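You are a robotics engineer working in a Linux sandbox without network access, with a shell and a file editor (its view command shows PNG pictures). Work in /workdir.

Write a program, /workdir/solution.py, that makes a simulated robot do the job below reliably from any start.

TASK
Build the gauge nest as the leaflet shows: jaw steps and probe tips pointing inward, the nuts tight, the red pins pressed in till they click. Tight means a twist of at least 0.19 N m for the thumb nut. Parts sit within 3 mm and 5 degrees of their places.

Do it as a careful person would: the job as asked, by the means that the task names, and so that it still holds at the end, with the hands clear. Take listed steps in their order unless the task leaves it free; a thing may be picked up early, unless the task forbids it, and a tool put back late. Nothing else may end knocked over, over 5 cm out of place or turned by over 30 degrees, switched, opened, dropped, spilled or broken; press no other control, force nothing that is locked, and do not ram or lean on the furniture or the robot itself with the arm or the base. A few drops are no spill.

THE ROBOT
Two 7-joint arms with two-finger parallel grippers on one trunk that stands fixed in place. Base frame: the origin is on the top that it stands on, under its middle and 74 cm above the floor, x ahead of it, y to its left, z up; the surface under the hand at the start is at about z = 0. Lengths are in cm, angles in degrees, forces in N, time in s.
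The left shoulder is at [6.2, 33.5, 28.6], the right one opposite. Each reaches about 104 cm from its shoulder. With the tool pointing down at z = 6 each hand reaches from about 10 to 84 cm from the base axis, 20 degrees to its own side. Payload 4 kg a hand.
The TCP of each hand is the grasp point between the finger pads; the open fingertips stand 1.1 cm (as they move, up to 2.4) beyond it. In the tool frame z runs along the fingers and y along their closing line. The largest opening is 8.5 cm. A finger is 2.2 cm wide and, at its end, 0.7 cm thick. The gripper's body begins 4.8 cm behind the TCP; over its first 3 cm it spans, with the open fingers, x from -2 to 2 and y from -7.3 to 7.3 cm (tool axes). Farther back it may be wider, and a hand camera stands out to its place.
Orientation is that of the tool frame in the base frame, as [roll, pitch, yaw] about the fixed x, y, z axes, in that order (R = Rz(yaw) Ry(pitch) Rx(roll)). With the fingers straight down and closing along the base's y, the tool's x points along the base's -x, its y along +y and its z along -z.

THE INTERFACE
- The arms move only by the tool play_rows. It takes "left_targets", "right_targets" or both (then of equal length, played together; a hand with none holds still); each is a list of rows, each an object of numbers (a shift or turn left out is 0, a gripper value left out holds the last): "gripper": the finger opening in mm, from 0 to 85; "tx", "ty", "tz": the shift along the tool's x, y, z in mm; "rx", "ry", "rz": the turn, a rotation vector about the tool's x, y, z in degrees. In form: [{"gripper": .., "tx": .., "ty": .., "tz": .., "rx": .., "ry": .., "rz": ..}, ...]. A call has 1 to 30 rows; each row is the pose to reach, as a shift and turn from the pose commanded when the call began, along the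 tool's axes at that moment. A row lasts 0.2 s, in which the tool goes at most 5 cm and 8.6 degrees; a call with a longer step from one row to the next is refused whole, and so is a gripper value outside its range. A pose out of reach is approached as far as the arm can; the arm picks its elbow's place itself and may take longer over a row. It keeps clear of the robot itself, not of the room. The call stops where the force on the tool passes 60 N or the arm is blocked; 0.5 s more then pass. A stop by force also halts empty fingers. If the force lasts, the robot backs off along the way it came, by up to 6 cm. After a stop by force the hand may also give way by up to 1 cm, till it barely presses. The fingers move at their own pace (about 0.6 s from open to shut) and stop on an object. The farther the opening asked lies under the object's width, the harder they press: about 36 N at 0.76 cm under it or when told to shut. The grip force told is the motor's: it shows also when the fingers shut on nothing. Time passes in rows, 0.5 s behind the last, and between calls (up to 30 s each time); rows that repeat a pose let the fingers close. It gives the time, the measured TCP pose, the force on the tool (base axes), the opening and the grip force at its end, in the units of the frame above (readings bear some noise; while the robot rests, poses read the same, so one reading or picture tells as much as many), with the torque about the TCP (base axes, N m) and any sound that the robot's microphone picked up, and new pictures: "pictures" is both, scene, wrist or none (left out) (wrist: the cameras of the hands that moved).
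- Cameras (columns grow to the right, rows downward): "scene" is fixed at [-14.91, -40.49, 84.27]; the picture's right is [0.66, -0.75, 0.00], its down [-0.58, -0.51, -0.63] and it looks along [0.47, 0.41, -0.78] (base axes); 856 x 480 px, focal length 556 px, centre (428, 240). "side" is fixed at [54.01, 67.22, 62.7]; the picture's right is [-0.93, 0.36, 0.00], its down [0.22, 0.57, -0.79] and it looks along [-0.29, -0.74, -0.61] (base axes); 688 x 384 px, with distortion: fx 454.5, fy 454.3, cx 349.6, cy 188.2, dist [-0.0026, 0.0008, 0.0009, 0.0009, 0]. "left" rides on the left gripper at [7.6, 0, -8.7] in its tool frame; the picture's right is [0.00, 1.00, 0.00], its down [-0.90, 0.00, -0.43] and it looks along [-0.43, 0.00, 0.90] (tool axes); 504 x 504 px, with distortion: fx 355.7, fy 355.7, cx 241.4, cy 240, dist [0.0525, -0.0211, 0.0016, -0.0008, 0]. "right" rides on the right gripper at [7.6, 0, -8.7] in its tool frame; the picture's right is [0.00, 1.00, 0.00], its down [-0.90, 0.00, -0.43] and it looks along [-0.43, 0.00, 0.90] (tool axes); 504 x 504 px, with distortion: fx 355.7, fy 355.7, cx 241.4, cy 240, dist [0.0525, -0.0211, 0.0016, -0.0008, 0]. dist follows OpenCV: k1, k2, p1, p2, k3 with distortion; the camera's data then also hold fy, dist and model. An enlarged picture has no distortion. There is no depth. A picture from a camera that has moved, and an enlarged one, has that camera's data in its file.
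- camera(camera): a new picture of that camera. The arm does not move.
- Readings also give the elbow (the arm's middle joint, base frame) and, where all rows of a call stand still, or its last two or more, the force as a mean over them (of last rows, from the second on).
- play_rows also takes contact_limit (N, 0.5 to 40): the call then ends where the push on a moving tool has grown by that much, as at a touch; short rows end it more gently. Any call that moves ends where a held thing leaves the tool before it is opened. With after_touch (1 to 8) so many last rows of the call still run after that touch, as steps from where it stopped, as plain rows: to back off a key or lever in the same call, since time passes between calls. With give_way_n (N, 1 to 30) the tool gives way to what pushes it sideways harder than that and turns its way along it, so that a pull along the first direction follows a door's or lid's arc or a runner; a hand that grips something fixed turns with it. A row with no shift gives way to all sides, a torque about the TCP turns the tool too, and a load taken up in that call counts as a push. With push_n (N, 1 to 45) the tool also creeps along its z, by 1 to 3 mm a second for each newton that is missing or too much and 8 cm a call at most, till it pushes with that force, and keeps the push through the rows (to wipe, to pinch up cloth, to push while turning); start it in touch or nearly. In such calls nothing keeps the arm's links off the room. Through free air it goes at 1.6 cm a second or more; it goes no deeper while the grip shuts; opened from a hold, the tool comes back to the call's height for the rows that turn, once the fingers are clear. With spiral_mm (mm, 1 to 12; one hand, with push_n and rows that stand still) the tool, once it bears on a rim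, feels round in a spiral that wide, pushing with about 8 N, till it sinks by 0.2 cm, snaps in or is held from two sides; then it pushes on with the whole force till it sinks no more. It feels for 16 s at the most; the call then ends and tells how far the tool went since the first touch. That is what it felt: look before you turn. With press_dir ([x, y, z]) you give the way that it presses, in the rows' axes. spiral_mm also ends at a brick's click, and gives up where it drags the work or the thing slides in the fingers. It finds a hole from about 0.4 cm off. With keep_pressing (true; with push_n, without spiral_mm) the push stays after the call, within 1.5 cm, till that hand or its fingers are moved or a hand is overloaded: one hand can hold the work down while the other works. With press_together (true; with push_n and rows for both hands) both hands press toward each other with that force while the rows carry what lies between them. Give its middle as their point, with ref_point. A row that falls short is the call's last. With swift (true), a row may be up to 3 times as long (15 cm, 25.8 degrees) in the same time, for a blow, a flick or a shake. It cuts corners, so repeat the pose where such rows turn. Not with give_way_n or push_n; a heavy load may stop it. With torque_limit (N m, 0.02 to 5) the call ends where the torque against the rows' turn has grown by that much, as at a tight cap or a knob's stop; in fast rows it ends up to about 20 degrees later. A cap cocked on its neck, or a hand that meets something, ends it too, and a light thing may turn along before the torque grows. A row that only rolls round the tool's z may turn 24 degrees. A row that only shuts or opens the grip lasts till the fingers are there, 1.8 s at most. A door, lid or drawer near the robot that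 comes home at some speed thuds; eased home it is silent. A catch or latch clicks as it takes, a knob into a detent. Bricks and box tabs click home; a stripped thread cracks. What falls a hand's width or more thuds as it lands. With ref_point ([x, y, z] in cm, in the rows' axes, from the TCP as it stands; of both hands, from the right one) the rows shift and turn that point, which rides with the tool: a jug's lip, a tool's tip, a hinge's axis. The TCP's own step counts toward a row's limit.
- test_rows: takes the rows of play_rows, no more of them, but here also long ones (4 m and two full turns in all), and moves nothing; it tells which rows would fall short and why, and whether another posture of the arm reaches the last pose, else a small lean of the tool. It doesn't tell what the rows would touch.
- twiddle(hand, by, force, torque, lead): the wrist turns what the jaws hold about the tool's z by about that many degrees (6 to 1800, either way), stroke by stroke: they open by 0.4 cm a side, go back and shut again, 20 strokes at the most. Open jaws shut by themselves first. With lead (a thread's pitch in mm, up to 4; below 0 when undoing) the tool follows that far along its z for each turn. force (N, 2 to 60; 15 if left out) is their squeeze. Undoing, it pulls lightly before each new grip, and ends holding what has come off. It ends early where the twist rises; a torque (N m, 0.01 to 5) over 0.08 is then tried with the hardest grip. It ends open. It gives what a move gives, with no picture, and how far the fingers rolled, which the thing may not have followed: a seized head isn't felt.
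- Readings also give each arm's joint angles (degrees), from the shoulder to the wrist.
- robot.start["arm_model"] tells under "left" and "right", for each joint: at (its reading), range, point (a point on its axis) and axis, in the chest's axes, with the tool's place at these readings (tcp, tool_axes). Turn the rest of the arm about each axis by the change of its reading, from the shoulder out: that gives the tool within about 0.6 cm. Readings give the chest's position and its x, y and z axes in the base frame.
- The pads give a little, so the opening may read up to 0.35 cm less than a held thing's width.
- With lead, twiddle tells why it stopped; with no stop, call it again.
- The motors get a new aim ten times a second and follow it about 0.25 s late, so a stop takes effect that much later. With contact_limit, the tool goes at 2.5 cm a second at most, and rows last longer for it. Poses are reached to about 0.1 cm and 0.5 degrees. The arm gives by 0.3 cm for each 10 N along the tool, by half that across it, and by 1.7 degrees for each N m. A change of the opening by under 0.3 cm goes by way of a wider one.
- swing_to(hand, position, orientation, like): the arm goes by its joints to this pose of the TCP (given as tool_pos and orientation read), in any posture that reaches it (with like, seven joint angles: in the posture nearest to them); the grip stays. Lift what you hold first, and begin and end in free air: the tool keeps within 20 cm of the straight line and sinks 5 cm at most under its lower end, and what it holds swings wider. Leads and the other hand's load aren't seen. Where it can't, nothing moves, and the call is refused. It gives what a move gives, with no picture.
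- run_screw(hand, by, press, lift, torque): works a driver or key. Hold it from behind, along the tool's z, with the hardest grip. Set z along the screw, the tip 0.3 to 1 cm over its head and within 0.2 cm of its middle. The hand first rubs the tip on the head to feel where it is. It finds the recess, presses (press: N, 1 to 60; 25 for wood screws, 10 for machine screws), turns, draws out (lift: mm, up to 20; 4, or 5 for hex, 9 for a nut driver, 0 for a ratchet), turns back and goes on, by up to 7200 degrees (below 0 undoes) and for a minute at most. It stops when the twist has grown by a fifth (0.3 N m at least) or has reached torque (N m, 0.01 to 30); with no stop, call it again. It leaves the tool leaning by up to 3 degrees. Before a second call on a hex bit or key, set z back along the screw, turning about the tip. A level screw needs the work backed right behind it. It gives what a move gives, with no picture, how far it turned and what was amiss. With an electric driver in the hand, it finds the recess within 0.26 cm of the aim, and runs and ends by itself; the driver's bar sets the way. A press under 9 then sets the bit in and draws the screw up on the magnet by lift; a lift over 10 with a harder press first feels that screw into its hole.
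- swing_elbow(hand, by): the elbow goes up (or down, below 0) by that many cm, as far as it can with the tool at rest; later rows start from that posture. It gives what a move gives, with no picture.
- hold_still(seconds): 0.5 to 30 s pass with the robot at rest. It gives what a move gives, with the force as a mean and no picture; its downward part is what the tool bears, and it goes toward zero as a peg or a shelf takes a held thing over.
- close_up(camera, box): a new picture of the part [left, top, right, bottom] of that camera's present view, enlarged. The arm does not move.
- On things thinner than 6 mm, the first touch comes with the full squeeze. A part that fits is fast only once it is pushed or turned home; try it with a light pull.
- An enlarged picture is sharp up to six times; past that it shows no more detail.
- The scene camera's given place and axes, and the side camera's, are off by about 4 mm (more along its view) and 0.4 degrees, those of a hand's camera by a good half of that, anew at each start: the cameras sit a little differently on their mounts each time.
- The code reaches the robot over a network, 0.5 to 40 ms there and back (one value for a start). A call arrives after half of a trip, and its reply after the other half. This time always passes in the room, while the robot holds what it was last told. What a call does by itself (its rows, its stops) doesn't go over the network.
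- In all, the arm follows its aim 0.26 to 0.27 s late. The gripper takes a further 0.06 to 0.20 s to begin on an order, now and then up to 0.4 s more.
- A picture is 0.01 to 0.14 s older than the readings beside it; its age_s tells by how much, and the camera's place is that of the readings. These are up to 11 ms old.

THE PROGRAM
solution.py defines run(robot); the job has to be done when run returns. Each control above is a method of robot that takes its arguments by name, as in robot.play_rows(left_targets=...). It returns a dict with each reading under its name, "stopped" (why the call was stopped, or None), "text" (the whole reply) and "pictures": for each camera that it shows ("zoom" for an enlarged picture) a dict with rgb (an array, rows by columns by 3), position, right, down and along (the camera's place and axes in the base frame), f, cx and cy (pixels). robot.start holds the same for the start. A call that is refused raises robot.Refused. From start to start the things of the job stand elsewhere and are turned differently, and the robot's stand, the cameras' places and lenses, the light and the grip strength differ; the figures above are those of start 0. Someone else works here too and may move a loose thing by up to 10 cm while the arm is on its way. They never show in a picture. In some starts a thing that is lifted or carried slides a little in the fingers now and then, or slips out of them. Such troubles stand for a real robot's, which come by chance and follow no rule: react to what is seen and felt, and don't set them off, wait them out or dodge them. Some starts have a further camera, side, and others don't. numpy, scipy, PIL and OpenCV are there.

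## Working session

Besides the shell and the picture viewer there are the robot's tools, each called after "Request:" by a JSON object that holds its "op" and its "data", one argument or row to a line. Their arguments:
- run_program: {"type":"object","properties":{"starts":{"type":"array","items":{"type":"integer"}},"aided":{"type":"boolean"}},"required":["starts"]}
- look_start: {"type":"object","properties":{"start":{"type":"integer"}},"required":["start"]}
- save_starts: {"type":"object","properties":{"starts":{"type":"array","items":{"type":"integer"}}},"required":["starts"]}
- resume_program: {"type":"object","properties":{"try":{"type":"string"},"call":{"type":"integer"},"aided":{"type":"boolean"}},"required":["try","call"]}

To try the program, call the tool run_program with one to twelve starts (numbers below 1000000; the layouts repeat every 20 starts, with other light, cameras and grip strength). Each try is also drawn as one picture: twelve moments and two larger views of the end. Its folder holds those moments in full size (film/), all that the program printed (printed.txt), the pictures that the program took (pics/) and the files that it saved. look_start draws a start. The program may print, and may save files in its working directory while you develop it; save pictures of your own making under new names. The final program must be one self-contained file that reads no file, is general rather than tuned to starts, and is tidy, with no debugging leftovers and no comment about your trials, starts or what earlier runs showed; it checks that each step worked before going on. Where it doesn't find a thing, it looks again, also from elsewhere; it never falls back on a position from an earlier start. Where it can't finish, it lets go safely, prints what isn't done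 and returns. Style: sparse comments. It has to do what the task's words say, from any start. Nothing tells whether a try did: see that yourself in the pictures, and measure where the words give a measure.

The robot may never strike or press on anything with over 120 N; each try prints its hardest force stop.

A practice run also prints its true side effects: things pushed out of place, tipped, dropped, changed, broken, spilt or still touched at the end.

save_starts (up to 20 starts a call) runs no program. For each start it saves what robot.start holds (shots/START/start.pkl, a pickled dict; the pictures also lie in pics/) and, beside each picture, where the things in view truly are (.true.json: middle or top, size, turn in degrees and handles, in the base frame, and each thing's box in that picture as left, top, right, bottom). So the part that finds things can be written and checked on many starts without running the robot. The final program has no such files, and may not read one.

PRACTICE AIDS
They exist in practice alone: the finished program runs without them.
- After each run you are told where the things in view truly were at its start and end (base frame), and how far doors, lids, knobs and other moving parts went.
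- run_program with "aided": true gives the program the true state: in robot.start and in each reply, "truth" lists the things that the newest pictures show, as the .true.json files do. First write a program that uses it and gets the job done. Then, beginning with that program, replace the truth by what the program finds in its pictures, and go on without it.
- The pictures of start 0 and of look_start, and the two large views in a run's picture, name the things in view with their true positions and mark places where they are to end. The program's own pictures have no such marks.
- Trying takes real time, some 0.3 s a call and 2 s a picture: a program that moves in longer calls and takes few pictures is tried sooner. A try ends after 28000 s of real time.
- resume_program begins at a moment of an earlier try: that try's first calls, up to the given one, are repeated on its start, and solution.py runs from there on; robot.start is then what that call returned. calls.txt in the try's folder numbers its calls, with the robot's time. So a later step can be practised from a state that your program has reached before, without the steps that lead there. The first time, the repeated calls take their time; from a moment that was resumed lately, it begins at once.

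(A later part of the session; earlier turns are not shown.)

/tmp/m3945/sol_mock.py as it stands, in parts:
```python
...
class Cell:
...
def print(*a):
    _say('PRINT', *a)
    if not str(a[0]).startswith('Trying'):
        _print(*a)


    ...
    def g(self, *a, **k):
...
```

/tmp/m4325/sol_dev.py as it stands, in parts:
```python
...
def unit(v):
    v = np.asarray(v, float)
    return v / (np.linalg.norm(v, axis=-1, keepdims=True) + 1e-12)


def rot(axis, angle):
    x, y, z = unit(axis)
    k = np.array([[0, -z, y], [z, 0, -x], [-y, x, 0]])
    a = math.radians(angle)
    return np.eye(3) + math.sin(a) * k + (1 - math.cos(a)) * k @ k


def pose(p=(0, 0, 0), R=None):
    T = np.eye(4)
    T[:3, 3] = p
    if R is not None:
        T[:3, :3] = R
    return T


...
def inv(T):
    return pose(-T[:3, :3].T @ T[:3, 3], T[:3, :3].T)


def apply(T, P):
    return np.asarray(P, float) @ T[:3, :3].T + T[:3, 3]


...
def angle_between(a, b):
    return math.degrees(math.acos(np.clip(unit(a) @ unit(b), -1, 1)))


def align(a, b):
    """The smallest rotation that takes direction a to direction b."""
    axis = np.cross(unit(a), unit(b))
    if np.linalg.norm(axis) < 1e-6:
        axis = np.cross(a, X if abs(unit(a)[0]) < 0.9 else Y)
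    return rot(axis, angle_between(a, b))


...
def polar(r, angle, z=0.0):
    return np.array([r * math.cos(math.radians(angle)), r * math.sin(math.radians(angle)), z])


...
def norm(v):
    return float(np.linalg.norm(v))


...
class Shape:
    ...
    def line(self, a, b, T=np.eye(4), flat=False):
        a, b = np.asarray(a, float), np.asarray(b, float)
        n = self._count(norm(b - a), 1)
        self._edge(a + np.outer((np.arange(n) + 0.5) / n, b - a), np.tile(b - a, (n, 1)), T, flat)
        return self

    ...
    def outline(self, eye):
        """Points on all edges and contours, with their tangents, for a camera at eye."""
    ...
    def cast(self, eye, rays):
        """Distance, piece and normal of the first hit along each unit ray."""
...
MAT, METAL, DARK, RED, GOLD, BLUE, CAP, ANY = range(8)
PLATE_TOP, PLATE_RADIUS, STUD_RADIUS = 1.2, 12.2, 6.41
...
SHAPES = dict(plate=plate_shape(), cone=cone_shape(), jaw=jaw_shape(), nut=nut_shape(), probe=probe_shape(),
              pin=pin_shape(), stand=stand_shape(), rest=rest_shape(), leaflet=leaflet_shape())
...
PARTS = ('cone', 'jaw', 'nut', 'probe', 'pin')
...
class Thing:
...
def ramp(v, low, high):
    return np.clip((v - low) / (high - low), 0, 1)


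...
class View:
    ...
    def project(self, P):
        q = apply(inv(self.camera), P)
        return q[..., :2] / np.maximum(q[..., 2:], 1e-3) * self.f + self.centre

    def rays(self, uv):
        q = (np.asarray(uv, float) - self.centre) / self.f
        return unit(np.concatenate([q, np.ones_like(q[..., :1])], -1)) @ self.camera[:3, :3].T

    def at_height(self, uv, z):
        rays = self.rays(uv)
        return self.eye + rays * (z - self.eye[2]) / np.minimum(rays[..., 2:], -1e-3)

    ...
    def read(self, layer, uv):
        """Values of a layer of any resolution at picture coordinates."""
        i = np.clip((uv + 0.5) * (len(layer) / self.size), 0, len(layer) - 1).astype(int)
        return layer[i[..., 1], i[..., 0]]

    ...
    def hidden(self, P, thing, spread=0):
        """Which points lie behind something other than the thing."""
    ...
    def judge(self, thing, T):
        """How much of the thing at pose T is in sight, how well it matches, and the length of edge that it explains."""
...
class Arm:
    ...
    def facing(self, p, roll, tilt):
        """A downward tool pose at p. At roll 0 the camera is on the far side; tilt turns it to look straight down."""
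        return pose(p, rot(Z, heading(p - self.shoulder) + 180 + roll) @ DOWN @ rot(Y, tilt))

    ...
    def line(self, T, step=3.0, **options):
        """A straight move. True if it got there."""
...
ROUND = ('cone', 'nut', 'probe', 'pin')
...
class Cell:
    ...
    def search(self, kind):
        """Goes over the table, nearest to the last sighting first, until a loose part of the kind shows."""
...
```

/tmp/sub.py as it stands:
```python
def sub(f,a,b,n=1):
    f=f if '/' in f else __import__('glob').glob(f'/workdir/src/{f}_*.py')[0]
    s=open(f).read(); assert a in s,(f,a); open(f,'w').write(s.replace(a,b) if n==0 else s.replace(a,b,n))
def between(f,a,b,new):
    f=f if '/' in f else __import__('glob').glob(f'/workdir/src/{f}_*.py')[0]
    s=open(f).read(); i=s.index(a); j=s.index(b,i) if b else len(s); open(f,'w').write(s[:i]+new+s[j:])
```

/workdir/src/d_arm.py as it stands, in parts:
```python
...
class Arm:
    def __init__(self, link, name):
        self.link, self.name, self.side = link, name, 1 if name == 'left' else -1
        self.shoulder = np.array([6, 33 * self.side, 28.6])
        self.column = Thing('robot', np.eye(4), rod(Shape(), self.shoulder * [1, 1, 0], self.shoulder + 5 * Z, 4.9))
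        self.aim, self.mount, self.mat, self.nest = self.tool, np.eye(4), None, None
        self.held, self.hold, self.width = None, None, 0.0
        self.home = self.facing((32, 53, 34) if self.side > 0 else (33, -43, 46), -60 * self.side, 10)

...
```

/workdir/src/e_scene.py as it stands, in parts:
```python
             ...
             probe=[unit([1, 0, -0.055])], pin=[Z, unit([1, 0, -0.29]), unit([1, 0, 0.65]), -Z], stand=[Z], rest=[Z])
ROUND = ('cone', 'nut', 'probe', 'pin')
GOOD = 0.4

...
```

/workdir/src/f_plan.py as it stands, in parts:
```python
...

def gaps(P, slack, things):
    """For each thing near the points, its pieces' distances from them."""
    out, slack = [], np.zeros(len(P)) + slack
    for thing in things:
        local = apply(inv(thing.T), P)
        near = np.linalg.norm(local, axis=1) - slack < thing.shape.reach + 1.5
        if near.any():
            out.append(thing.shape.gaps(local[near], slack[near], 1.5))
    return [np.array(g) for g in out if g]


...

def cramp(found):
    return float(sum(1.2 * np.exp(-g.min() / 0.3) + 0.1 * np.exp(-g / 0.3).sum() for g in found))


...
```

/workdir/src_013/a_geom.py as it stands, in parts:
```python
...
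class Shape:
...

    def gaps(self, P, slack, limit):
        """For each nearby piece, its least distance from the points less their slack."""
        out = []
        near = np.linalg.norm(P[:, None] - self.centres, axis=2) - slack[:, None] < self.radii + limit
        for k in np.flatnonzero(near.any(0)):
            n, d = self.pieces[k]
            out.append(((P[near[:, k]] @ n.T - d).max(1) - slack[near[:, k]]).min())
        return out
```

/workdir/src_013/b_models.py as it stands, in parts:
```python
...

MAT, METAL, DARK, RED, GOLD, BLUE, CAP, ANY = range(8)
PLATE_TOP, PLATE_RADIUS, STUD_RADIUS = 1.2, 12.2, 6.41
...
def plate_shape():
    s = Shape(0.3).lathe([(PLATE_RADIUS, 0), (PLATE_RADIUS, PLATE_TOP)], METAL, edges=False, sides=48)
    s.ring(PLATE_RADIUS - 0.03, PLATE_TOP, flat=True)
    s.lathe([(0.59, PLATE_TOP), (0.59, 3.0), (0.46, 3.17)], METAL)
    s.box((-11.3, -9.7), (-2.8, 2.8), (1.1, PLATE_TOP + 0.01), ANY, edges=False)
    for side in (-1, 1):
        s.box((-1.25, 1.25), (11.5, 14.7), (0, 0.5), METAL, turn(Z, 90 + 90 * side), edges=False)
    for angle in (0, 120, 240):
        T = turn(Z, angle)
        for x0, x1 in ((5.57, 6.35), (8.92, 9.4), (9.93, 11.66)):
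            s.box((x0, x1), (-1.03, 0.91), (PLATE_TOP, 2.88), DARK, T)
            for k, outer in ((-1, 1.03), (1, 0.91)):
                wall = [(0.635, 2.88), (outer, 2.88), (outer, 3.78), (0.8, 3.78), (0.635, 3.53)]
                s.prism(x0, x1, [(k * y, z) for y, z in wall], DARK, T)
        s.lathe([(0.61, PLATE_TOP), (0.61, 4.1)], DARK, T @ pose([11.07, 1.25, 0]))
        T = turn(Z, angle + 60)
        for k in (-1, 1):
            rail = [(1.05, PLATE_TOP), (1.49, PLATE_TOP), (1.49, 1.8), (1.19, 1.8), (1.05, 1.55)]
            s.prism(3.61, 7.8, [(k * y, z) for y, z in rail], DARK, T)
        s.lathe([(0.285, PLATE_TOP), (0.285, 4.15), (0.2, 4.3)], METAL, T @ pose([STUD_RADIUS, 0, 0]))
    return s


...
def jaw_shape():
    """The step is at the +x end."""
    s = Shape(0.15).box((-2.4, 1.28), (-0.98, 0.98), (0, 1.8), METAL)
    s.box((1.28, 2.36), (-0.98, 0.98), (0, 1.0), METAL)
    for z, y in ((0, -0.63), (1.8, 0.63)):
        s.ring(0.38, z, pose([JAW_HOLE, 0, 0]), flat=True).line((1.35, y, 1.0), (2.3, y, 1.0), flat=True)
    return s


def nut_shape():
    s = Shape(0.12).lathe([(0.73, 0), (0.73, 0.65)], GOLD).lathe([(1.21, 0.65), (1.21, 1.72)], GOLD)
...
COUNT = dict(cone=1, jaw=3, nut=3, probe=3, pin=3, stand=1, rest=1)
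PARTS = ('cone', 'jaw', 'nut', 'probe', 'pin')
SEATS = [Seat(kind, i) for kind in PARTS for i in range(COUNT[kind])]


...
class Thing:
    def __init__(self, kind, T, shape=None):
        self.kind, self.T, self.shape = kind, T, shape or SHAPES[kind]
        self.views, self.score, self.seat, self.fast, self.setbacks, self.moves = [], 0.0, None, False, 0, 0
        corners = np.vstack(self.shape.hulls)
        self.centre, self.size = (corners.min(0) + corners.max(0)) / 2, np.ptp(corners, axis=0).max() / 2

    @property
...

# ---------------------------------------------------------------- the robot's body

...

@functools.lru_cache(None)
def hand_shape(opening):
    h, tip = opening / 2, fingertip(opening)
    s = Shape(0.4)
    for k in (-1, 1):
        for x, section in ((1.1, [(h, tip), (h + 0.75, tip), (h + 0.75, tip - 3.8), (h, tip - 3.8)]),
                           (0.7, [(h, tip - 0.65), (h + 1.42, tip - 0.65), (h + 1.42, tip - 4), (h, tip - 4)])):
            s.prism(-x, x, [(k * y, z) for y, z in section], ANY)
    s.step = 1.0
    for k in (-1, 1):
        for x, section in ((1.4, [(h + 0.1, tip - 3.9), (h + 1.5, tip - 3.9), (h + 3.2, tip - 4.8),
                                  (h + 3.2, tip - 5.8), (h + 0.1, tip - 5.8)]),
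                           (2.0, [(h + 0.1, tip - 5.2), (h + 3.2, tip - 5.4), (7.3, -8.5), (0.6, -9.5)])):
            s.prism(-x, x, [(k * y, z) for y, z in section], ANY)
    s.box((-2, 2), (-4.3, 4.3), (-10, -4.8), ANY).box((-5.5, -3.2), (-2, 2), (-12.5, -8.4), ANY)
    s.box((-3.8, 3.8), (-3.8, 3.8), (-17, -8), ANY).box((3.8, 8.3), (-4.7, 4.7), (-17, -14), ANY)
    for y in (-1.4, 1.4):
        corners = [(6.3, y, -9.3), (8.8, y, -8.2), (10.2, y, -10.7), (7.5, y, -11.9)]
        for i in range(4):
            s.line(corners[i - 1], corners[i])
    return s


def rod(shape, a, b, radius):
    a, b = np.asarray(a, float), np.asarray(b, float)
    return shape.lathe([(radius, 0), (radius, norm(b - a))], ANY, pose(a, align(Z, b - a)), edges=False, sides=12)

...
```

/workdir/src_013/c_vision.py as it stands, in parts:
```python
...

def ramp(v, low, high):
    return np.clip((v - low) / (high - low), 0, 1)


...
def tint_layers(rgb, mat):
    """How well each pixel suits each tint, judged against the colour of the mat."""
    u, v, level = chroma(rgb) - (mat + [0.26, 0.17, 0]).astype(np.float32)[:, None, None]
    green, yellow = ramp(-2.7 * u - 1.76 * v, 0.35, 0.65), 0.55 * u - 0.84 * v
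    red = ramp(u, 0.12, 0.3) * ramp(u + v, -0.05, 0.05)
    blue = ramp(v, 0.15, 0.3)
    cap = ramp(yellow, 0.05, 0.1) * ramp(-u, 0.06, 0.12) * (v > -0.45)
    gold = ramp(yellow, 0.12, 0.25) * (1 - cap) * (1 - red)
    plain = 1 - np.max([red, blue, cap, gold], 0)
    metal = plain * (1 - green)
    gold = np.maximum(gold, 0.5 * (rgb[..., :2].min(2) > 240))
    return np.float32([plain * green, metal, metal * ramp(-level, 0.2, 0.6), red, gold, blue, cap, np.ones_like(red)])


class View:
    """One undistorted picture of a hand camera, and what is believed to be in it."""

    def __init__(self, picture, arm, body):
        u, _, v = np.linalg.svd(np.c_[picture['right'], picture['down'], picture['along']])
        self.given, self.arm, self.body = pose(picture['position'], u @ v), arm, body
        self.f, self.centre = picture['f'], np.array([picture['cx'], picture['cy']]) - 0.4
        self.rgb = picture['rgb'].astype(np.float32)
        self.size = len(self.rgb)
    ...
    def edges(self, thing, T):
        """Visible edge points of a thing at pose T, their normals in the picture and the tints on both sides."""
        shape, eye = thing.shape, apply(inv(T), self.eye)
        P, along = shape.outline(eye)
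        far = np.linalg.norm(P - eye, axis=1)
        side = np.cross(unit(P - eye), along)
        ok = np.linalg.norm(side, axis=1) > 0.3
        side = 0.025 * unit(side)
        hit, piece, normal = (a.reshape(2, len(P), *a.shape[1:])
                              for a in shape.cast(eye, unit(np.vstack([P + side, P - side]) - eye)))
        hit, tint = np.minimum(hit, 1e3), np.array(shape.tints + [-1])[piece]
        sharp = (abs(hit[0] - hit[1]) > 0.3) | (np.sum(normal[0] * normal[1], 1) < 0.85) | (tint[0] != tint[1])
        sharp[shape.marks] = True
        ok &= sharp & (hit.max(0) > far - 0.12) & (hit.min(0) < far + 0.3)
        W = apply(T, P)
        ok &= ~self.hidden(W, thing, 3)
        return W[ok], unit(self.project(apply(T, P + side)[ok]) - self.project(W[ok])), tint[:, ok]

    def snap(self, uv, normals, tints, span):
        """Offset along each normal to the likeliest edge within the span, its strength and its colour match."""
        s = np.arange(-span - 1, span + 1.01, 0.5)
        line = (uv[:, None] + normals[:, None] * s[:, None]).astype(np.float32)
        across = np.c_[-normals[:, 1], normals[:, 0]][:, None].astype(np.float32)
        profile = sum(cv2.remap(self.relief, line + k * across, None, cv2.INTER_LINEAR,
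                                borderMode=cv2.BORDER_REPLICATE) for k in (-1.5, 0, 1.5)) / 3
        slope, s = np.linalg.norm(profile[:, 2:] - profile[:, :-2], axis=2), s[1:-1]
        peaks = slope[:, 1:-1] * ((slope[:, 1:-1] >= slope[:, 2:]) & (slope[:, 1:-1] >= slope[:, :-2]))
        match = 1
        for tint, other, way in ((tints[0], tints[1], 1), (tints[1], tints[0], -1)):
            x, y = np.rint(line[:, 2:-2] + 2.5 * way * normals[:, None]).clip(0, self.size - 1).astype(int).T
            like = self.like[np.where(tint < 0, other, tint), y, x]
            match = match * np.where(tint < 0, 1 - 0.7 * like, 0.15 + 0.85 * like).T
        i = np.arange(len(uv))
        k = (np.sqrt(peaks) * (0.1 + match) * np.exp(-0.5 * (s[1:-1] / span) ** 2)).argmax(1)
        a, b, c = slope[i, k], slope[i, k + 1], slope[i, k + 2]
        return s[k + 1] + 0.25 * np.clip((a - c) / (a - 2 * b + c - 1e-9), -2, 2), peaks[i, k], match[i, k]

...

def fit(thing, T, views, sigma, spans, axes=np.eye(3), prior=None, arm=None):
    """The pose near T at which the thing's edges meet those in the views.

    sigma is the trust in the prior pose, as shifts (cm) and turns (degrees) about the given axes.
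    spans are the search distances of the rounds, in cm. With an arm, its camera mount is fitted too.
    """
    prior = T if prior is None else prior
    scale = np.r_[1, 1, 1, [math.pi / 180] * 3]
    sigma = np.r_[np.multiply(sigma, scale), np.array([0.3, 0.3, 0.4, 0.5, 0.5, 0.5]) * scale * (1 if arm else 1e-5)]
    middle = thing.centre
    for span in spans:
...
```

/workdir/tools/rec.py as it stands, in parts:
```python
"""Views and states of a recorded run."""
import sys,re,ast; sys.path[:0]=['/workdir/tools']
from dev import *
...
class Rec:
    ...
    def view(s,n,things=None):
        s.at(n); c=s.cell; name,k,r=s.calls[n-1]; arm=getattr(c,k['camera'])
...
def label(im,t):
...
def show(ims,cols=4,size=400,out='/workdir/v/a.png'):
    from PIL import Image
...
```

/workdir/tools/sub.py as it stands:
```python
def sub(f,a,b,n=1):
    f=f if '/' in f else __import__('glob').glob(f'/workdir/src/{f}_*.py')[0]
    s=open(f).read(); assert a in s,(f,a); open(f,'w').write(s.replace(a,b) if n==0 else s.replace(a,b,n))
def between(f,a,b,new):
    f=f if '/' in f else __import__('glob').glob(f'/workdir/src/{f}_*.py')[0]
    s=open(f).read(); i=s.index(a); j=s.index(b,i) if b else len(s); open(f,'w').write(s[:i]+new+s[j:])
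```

```bash
cd /workdir; export OMP_NUM_THREADS=1 OPENBLAS_NUM_THREADS=1; python - <<'E'
import sys; sys.path[:0]=['/workdir/tools']
from sub import *
sub('d',"self.facing((32, 53, 34) if self.side > 0 else (33, -43, 46), -60 * self.side, 10)","self.facing((32, 53, 34), -60, 10) if self.side > 0 else self.facing((34, -38, 46), 0, 10)")
E
cat > tools/drops.py <<'E'
"""Recorded drop cases: (run, kind, truth, wide views, close views)."""
import sys; sys.path[:0]=['/workdir/tools']
from rec import *
RUNS=['014_start%d'%n for n in (101,103,12,15,16,18,19)]
def cases(r):
    out=[];cur=None
    for l in r.log:
        if ' DROP ' in l: cur=dict(kind=l.split()[-1],wide=[],close=[],true=None); out.append(cur)
        elif ' TRUE ' in l: cur['true']=eval(l.split('TRUE ')[1])
        elif cur and re.search(r'look \w+ V',l):
            n=int(re.search(r'V(\d+)',l)[1])
            if len(cur['wide'])<2: cur['wide'].append(n)
            elif cur['true'] and len(cur['close'])<2: cur['close'].append(n)
    return out
def known(r):
    return [Thing(k,np.array(T)) for k,T in eval(next(l for l in r.log if 'KNOWN' in l).split('KNOWN ')[1])]
if __name__=='__main__':
    ims=[]
    for run in RUNS:
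        r=Rec(run)
        for c in cases(r):
            if c['close']: n=c['close'][0]; ims.append(label(cv2.resize(r.calls[n-1][2]['pictures']['zoom']['rgb'],(250,250),interpolation=cv2.INTER_AREA),f"{run[9:]} V{n}"))
    show(ims,7,250)
E
python tools/drops.py
```

```text
(no output)
```

View /workdir/v/a.png

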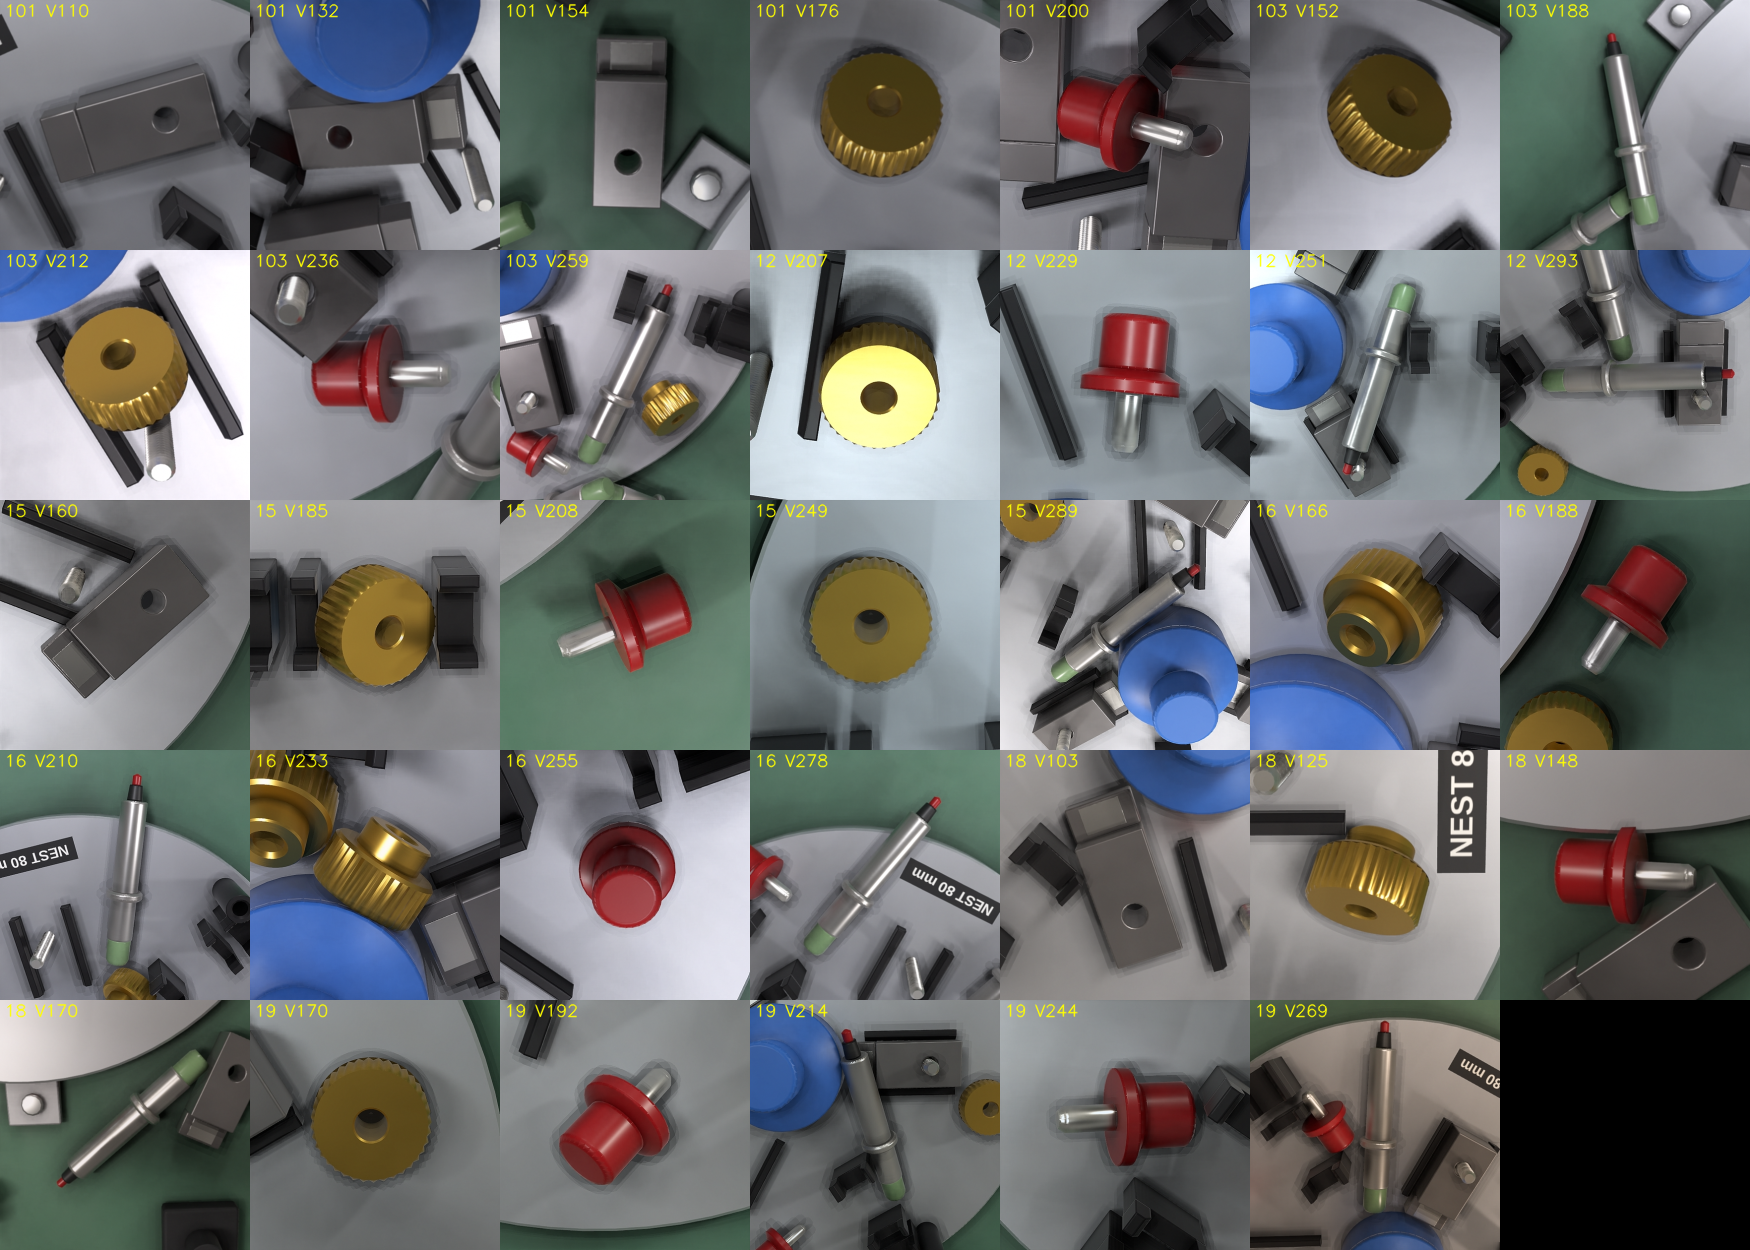

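```bash
cd /workdir; export OMP_NUM_THREADS=1 OPENBLAS_NUM_THREADS=1; cat > /tmp/e.py <<'E'
import sys; sys.path[:0]=['/workdir/tools']
from sub import *
# geometry
sub('a','''    def gaps(self, P, slack, limit):''','''    def seen(self, eye):
        """The edge points that show to a camera at eye, a small step across each, and the tints on both sides."""
        P, along = self.outline(eye)
        far = np.linalg.norm(P - eye, axis=1)
        side = np.cross(unit(P - eye), along)
        ok = np.linalg.norm(side, axis=1) > 0.3
        side = 0.025 * unit(side)
        hit, piece, normal = (a.reshape(2, len(P), *a.shape[1:])
                              for a in self.cast(eye, unit(np.vstack([P + side, P - side]) - eye)))
        hit, tint = np.minimum(hit, 1e3), np.array(self.tints + [-1])[piece]
        sharp = (abs(hit[0] - hit[1]) > 0.3) | (np.sum(normal[0] * normal[1], 1) < 0.85) | (tint[0] != tint[1])
        sharp[self.marks] = True
        ok &= sharp & (hit.max(0) > far - 0.12) & (hit.min(0) < far + 0.3)
        return P[ok], side[ok], tint[:, ok]

    @functools.cached_property
    def bounds(self):
        corners = np.vstack(self.hulls)
        return np.array([corners.min(0), corners.max(0)])

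    @functools.cached_property
    def skin(self):
        """Points spread over the edges and the round sides."""
        return np.vstack([self.points] + [self.outline(polar(99, a))[0][len(self.points)::2] for a in (0, 45, 90, 135)])

    def gaps(self, P, slack, limit):''')
sub('b',"MAT, METAL, DARK, RED, GOLD, BLUE, CAP, ANY = range(8)","MAT, DISC, METAL, DARK, RED, GOLD, BLUE, CAP, ANY = range(9)")
sub('b',"(PLATE_RADIUS, PLATE_TOP)], METAL, edges=False","(PLATE_RADIUS, PLATE_TOP)], DISC, edges=False")
sub('b','''.line((1.35, y, 1.0), (2.3, y, 1.0), flat=True)
    return s''','''.line((1.35, y, 1.0), (2.3, y, 1.0), flat=True)
    seam = [(1.28, -0.98, 0.95), (1.28, -0.98, 0), (1.28, 0.98, 0), (1.28, 0.98, 0.95)]
    for a, b in zip(seam, seam[1:]):
        s.line(a, b, flat=True)
    return s''')
sub('b','''        corners = np.vstack(self.shape.hulls)
        self.centre, self.size = (corners.min(0) + corners.max(0)) / 2, np.ptp(corners, axis=0).max() / 2
''','''        self.centre, self.size = self.shape.bounds.mean(0), np.ptp(self.shape.bounds, axis=0).max() / 2
''')
sub('b',"PARTS = ('cone', 'jaw', 'nut', 'probe', 'pin')\n","PARTS = ('cone', 'jaw', 'nut', 'probe', 'pin')\nROUND = ('cone', 'nut', 'probe', 'pin')\n")
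sub('e',"ROUND = ('cone', 'nut', 'probe', 'pin')\n","")
s=open('src/f_plan.py').read(); i=s.index('def gaps('); j=s.index('def cramp('); moved=s[i:j]
open('src/f_plan.py','w').write(s[:i]+s[j:])
sub('b','''# ---------------------------------------------------------------- the robot's body''',moved+'''# ---------------------------------------------------------------- the robot's body''')
# vision
sub('c',"np.float32([plain * green, metal, metal * ramp(-level, 0.2, 0.6), red, gold, blue, cap, np.ones_like(red)])",
"np.float32([plain * green, metal, metal, dark, red, gold, blue, cap, np.ones_like(red)])")
sub('c',"    metal = plain * (1 - green)\n","    metal = plain * (1 - green)\n    dark = metal * ramp(-level, 0.2, 0.6)\n")
between('c','''        shape, eye = thing.shape, apply(inv(T), self.eye)
        P, along''','    def snap','''        P, side, tint = thing.shape.seen(apply(inv(T), self.eye))
        W = apply(T, P)
        ok = ~self.hidden(W, thing, 3)
        return W[ok], unit(self.project(apply(T, P + side)[ok]) - self.project(W[ok])), tint[:, ok]

''')
sub('c','''class View:''','''@functools.lru_cache(None)
def templates(kind):
    """How a part looks from all sides, in cm as complex numbers: its edge points and normals, and tinted spots."""
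    shape, found = SHAPES[kind], []
    sights = [polar(math.sqrt(1 - z * z), 137.5 * k, z) for k, z in enumerate(np.linspace(-0.993, 0.993, 150))]
    if kind in ROUND:
        sights = [rot(Y, a) @ Z for a in (range(42, 139, 12) if kind == 'probe' else range(0, 181, 12))]
    grid = np.stack(np.meshgrid(*[np.arange(-4.5, 4.5, 0.15)] * 2, [20]), -1).reshape(-1, 3)
    for sight in sights:
        R, eye = align(sight, Z), shape.bounds.mean(0) - 20 * sight
        P, side, _ = shape.seen(eye)
        edge, beside, spots = (20 * (q[:, 0] + 1j * q[:, 1]) / q[:, 2]
                               for q in ((P - eye) @ R.T, (P + side - eye) @ R.T, grid))
        tint = np.array(shape.tints + [-1])[shape.cast(eye, unit(grid) @ R)[1]]
        groups = [np.flatnonzero(tint == t) for t in set(tint) - {-1}]
        i = np.linspace(0, len(P) - 1, 48).astype(int)
        j = np.hstack([g[(np.arange(0.5, n) * len(g) / n).astype(int)] for g in groups for n in [round(3 * len(g) ** 0.25)]])
        found.append((R, edge[i], (beside - edge)[i], len(P) * shape.step, spots[j], tint[j]))
    return found


def sector(normal):
    return np.rint(np.angle(normal) * SECTORS / math.pi).astype(int) % SECTORS


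class View:''')
sub('c','def ramp(','SECTORS = 12\n\n\ndef ramp(')
sub('c','''

def fit(''','''
    @functools.cached_property
    def ridges(self):
        """Picture points on edges, with their normals and strengths."""
        slope = cv2.Sobel(self.relief, -1, 1, 0) / 8 + 1j * cv2.Sobel(self.relief, -1, 0, 1) / 8
        slope = np.sqrt((slope ** 2).sum(2))
        on = cv2.Canny(np.int16(100 * slope.real), np.int16(100 * slope.imag), 12, 25, L2gradient=True) > 0
        return np.argwhere(on)[:, ::-1] * 1.0, unit(np.c_[slope[on].real, slope[on].imag]), ramp(abs(slope[on]), 0, 0.5)

    def bare(self, uv):
        """Which picture points should show nothing but the mat or the plate's face."""
        return self.read(ndimage.binary_erosion(self.tint <= DISC), uv)

    def match(self, kind, middle, count):
        """Poses of a part near a point, in any attitude, that suit the edges and colours in the picture."""
        thing, distance = Thing(kind, np.eye(4)), norm(middle - self.eye)
        cell, facing = 0.06 + 0.022 * thing.size, align(Z, middle - self.eye)
        span, half = int(0.9 * thing.size / cell), int(2.3 * thing.size / cell)
        uv, normals, strength = self.ridges
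        at, beside = (distance / cell * (q[:, 0] + 1j * q[:, 1]) / q[:, 2]
                      for q in (self.rays(uv) @ facing, self.rays(uv + normals) @ facing))
        ok = np.maximum(abs(at.real), abs(at.imag)) < half
        x, y = (np.rint(a[ok] + half).astype(int) for a in (at.real, at.imag))
        edges = np.zeros((SECTORS, 2 * half + 1, 2 * half + 1), np.float32)
        np.maximum.at(edges, (sector(beside - at)[ok], y, x), (strength * (0.6 + 0.4 * self.bare(uv)))[ok])
        edges = np.maximum(edges, 0.75 * ndimage.maximum_filter1d(edges, 3, 0, mode='wrap'))
        edges = np.max([k * ndimage.maximum_filter(edges, (1, n, n)) for k, n in ((1, 1), (0.9, 3), (0.5, 5))], 0)
        grid = np.stack(np.meshgrid(*[np.arange(-half, half + 1) * cell] * 2, [distance]), -1)[:, :, 0]
        uv = self.project(self.eye + grid @ facing.T)
        layers = np.uint8(100 * np.concatenate([edges, [self.read(like, uv) for like in self.like]]))
        windows = np.lib.stride_tricks.sliding_window_view(layers, (2 * span + 1,) * 2, (1, 2))
        rolls = np.arange(0, 360, 15 if thing.size < 3 else 6)
        spin, found = np.exp(1j * np.radians(rolls))[:, None], []

        def mean(layer, points):
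            x, y = (np.rint(a / cell + half - span).astype(int) for a in (points.real, points.imag))
            return windows[layer, y, x].sum(1, dtype=np.uint16) / (100.0 * points.shape[1])

        for R, edge, normal, length, spots, tints in templates(kind):
            score = mean(sector(normal * spin), edge * spin) * (0.2 + mean(SECTORS + tints, spots * spin))
            k, y, x = np.unravel_index(score.argmax(), score.shape)
            ray = unit([x - span, y - span, distance / cell])
            T = pose(self.eye + distance * facing @ ray, facing @ align(Z, ray) @ rot(Z, rolls[k]) @ R)
            found.append((score.max() * length ** 0.25, T @ pose(-thing.centre)))
        return [T for _, T in sorted(found, key=lambda f: -f[0])[:count]]


def fit(''')
E
python /tmp/e.py; cat > /tmp/a.py <<'E'
import sys; sys.path[:0]=['/workdir/tools']
from drops import *
ims=[]
for run in RUNS:
    r=Rec(run); K=known(r); K=[t for t in K if t.kind not in PARTS or (norm(t.middle-K[0].middle)<7 and t.kind in('cone','jaw'))]
    for c in cases(r):
        if not c['close']: continue
        t=c['true']; res=[]
        for n in c['wide'][:1]+c['close'][:1]:
            v=r.view(n,K); t0=time.time(); mid=v.at_height(v.project(np.array(t['centre'])+[.5,.4,0]),2.4)
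            P=v.match(c['kind'],mid,12); t1=time.time(); th=Thing(c['kind'],P[0]); F=[]
            for i,T in enumerate(P):
                T=fit(th,T,[v],(1,1,1,15,15,15),(.4,.25,.15,.1)); F.append((v.judge(th,T),i,T))
            j,i,th.T=max(F,key=lambda f:f[0][2])
            tilt=angle_between(th.T[:3,2],Z) if c['kind']!='probe' else 0
            res.append(f"V{n} i{i} s{j[1]:.2f} e{(th.middle-t['centre']).round(1).tolist()} tilt{tilt:.0f} t{t1-t0:.1f}/{time.time()-t1:.1f}")
        print(run[9:],c['kind'],t['tilt'],' | '.join(res),flush=True)
E
python /tmp/a.py 2>&1 | tail -40
```

```text
101 jaw 180 V106 i2 s0.77 e[0.0, 0.3, 0.9] tilt98 t0.4/0.1 | V110 i9 s0.82 e[-0.0, -0.1, 0.9] tilt79 t0.2/0.2
101 jaw 13 V128 i3 s0.68 e[-0.3, 1.7, 1.5] tilt132 t0.2/0.1 | V132 i6 s0.71 e[-0.4, 0.4, -0.2] tilt119 t0.2/0.2
101 jaw 0 V150 i1 s0.78 e[-0.6, -1.4, 2.1] tilt96 t0.2/0.1 | V154 i9 s0.85 e[0.1, 0.0, -0.1] tilt6 t0.2/0.2
101 nut 55 V172 i1 s0.80 e[0.0, 0.1, -0.4] tilt57 t0.1/0.1 | V176 i1 s0.90 e[0.2, 0.1, 0.1] tilt58 t0.0/0.2
101 pin 119 V196 i1 s0.77 e[-0.1, -0.1, -0.2] tilt115 t0.1/0.2 | V200 i3 s0.81 e[0.1, 0.2, 0.3] tilt118 t0.0/0.3
103 nut 55 V148 i1 s0.90 e[0.1, -0.1, -0.5] tilt55 t0.0/0.1 | V152 i6 s0.87 e[0.0, -0.0, 0.0] tilt57 t0.0/0.2
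103 probe 21 V184 i4 s0.64 e[-0.1, -0.0, 0.1] tilt0 t0.1/0.2 | V188 i1 s0.67 e[-0.0, -0.0, 0.1] tilt0 t0.1/0.2
103 nut 59 V208 i1 s0.83 e[0.0, 0.0, 0.0] tilt57 t0.0/0.2 | V212 i2 s0.90 e[-0.0, 0.0, 0.1] tilt62 t0.0/0.3
103 pin 105 V232 i2 s0.77 e[0.0, -0.1, -0.0] tilt100 t0.1/0.2 | V236 i1 s0.72 e[0.0, -0.0, 0.0] tilt104 t0.0/0.3
103 probe 158 V255 i0 s0.67 e[0.1, -0.0, -0.2] tilt0 t0.1/0.1 | V259 i1 s0.83 e[0.1, 0.0, 0.1] tilt0 t0.1/0.2
12 nut 0 V203 i3 s0.81 e[-0.2, -0.0, -0.3] tilt2 t0.0/0.1 | V207 i1 s0.93 e[0.1, 0.1, -0.0] tilt4 t0.0/0.2
12 pin 105 V225 i11 s0.77 e[0.0, 0.1, 0.1] tilt105 t0.0/0.2 | V229 i2 s0.80 e[-0.0, 0.1, 0.4] tilt105 t0.0/0.2
12 probe 79 V247 i5 s0.77 e[-0.0, 0.1, 0.1] tilt0 t0.1/0.1 | V251 i5 s0.83 e[0.0, 0.0, 0.1] tilt0 t0.1/0.1
12 probe 83 V289 i0 s0.73 e[0.1, 0.2, -0.3] tilt0 t0.1/0.1 | V293 i1 s0.81 e[-0.0, 0.0, 0.0] tilt0 t0.1/0.2
15 jaw 12 V156 i0 s0.91 e[-0.1, 0.1, 0.1] tilt10 t0.2/0.1 | V160 i0 s0.94 e[-0.0, 0.0, 0.0] tilt11 t0.2/0.2
15 nut 32 V181 i1 s0.87 e[-0.1, -0.0, -0.1] tilt34 t0.0/0.2 | V185 i0 s0.92 e[-0.2, -0.1, 0.1] tilt35 t0.0/0.3
15 pin 105 V204 i6 s0.43 e[3.0, -0.3, 0.1] tilt106 t0.1/0.1 | V208 i3 s0.83 e[0.1, -0.0, 0.3] tilt105 t0.0/0.4
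15 nut 0 V245 i0 s0.92 e[0.0, -0.1, -0.1] tilt5 t0.0/0.2 | V249 i4 s0.88 e[0.0, -0.1, -0.1] tilt5 t0.0/0.3
15 probe 65 V285 i0 s0.77 e[-0.0, 0.0, -0.0] tilt0 t0.1/0.2 | V289 i0 s0.74 e[-0.0, 0.0, -0.0] tilt0 t0.1/0.2
16 nut 139 V162 i2 s0.81 e[0.0, -0.1, -0.3] tilt137 t0.0/0.2 | V166 i2 s0.78 e[-0.0, -0.1, -0.1] tilt137 t0.1/0.3
16 pin 105 V184 i7 s0.21 e[-1.0, 0.5, 1.3] tilt144 t0.1/0.2 | V188 i4 s0.80 e[0.0, 0.0, 0.3] tilt101 t0.1/0.3
16 probe 162 V206 i0 s0.64 e[0.0, -0.0, -0.4] tilt0 t0.1/0.2 | V210 i1 s0.75 e[0.0, -0.1, 0.1] tilt0 t0.1/0.3
16 nut 89 V229 i0 s0.85 e[0.1, -0.1, 0.0] tilt87 t0.1/0.2 | V233 i6 s0.77 e[0.2, -0.0, -0.1] tilt87 t0.1/0.3
16 pin 0 V251 i1 s0.75 e[-0.1, -0.0, -0.2] tilt4 t0.1/0.3 | V255 i5 s0.89 e[-0.0, 0.0, -0.1] tilt1 t0.1/0.4
16 probe 77 V274 i4 s0.64 e[-0.1, 0.0, -0.3] tilt0 t0.1/0.1 | V278 i2 s0.65 e[-0.0, -0.0, 0.1] tilt0 t0.1/0.3
18 jaw 0 V99 i2 s0.72 e[0.2, 0.8, 0.9] tilt77 t0.2/0.2 | V103 i9 s0.79 e[0.3, 0.8, 1.1] tilt88 t0.2/0.3
18 nut 55 V121 i4 s0.86 e[-0.1, 0.1, -0.2] tilt56 t0.0/0.2 | V125 i2 s0.86 e[-0.0, 0.0, -0.1] tilt55 t0.0/0.3
18 pin 105 V143 i6 s0.54 e[0.1, 0.6, 0.7] tilt104 t0.1/0.3 | V148 i11 s0.77 e[-0.0, 0.1, 0.3] tilt104 t0.0/0.3
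18 probe 7 V166 i0 s0.62 e[0.0, 0.4, 0.4] tilt0 t0.1/0.2 | V170 i6 s0.70 e[-0.0, 0.1, 0.1] tilt0 t0.1/0.3
19 nut 0 V166 i2 s0.91 e[-0.1, -0.0, -0.2] tilt4 t0.0/0.2 | V170 i3 s0.85 e[-0.0, -0.0, -0.2] tilt5 t0.0/0.3
19 pin 55 V188 i2 s0.71 e[0.4, -0.2, -0.6] tilt50 t0.1/0.3 | V192 i2 s0.79 e[0.0, 0.1, 0.2] tilt56 t0.1/0.4
19 probe 16 V210 i2 s0.68 e[0.3, -0.1, -0.6] tilt0 t0.1/0.3 | V214 i1 s0.76 e[0.1, -0.1, -0.3] tilt0 t0.1/0.3
19 pin 105 V240 i1 s0.73 e[-0.1, -0.2, -0.3] tilt105 t0.1/0.3 | V244 i1 s0.76 e[0.0, 0.0, 0.2] tilt104 t0.0/0.3
19 probe 149 V265 i4 s0.71 e[-0.1, -0.0, 0.0] tilt0 t0.1/0.2 | V269 i3 s0.70 e[-0.1, -0.0, 0.0] tilt0 t0.1/0.3
```

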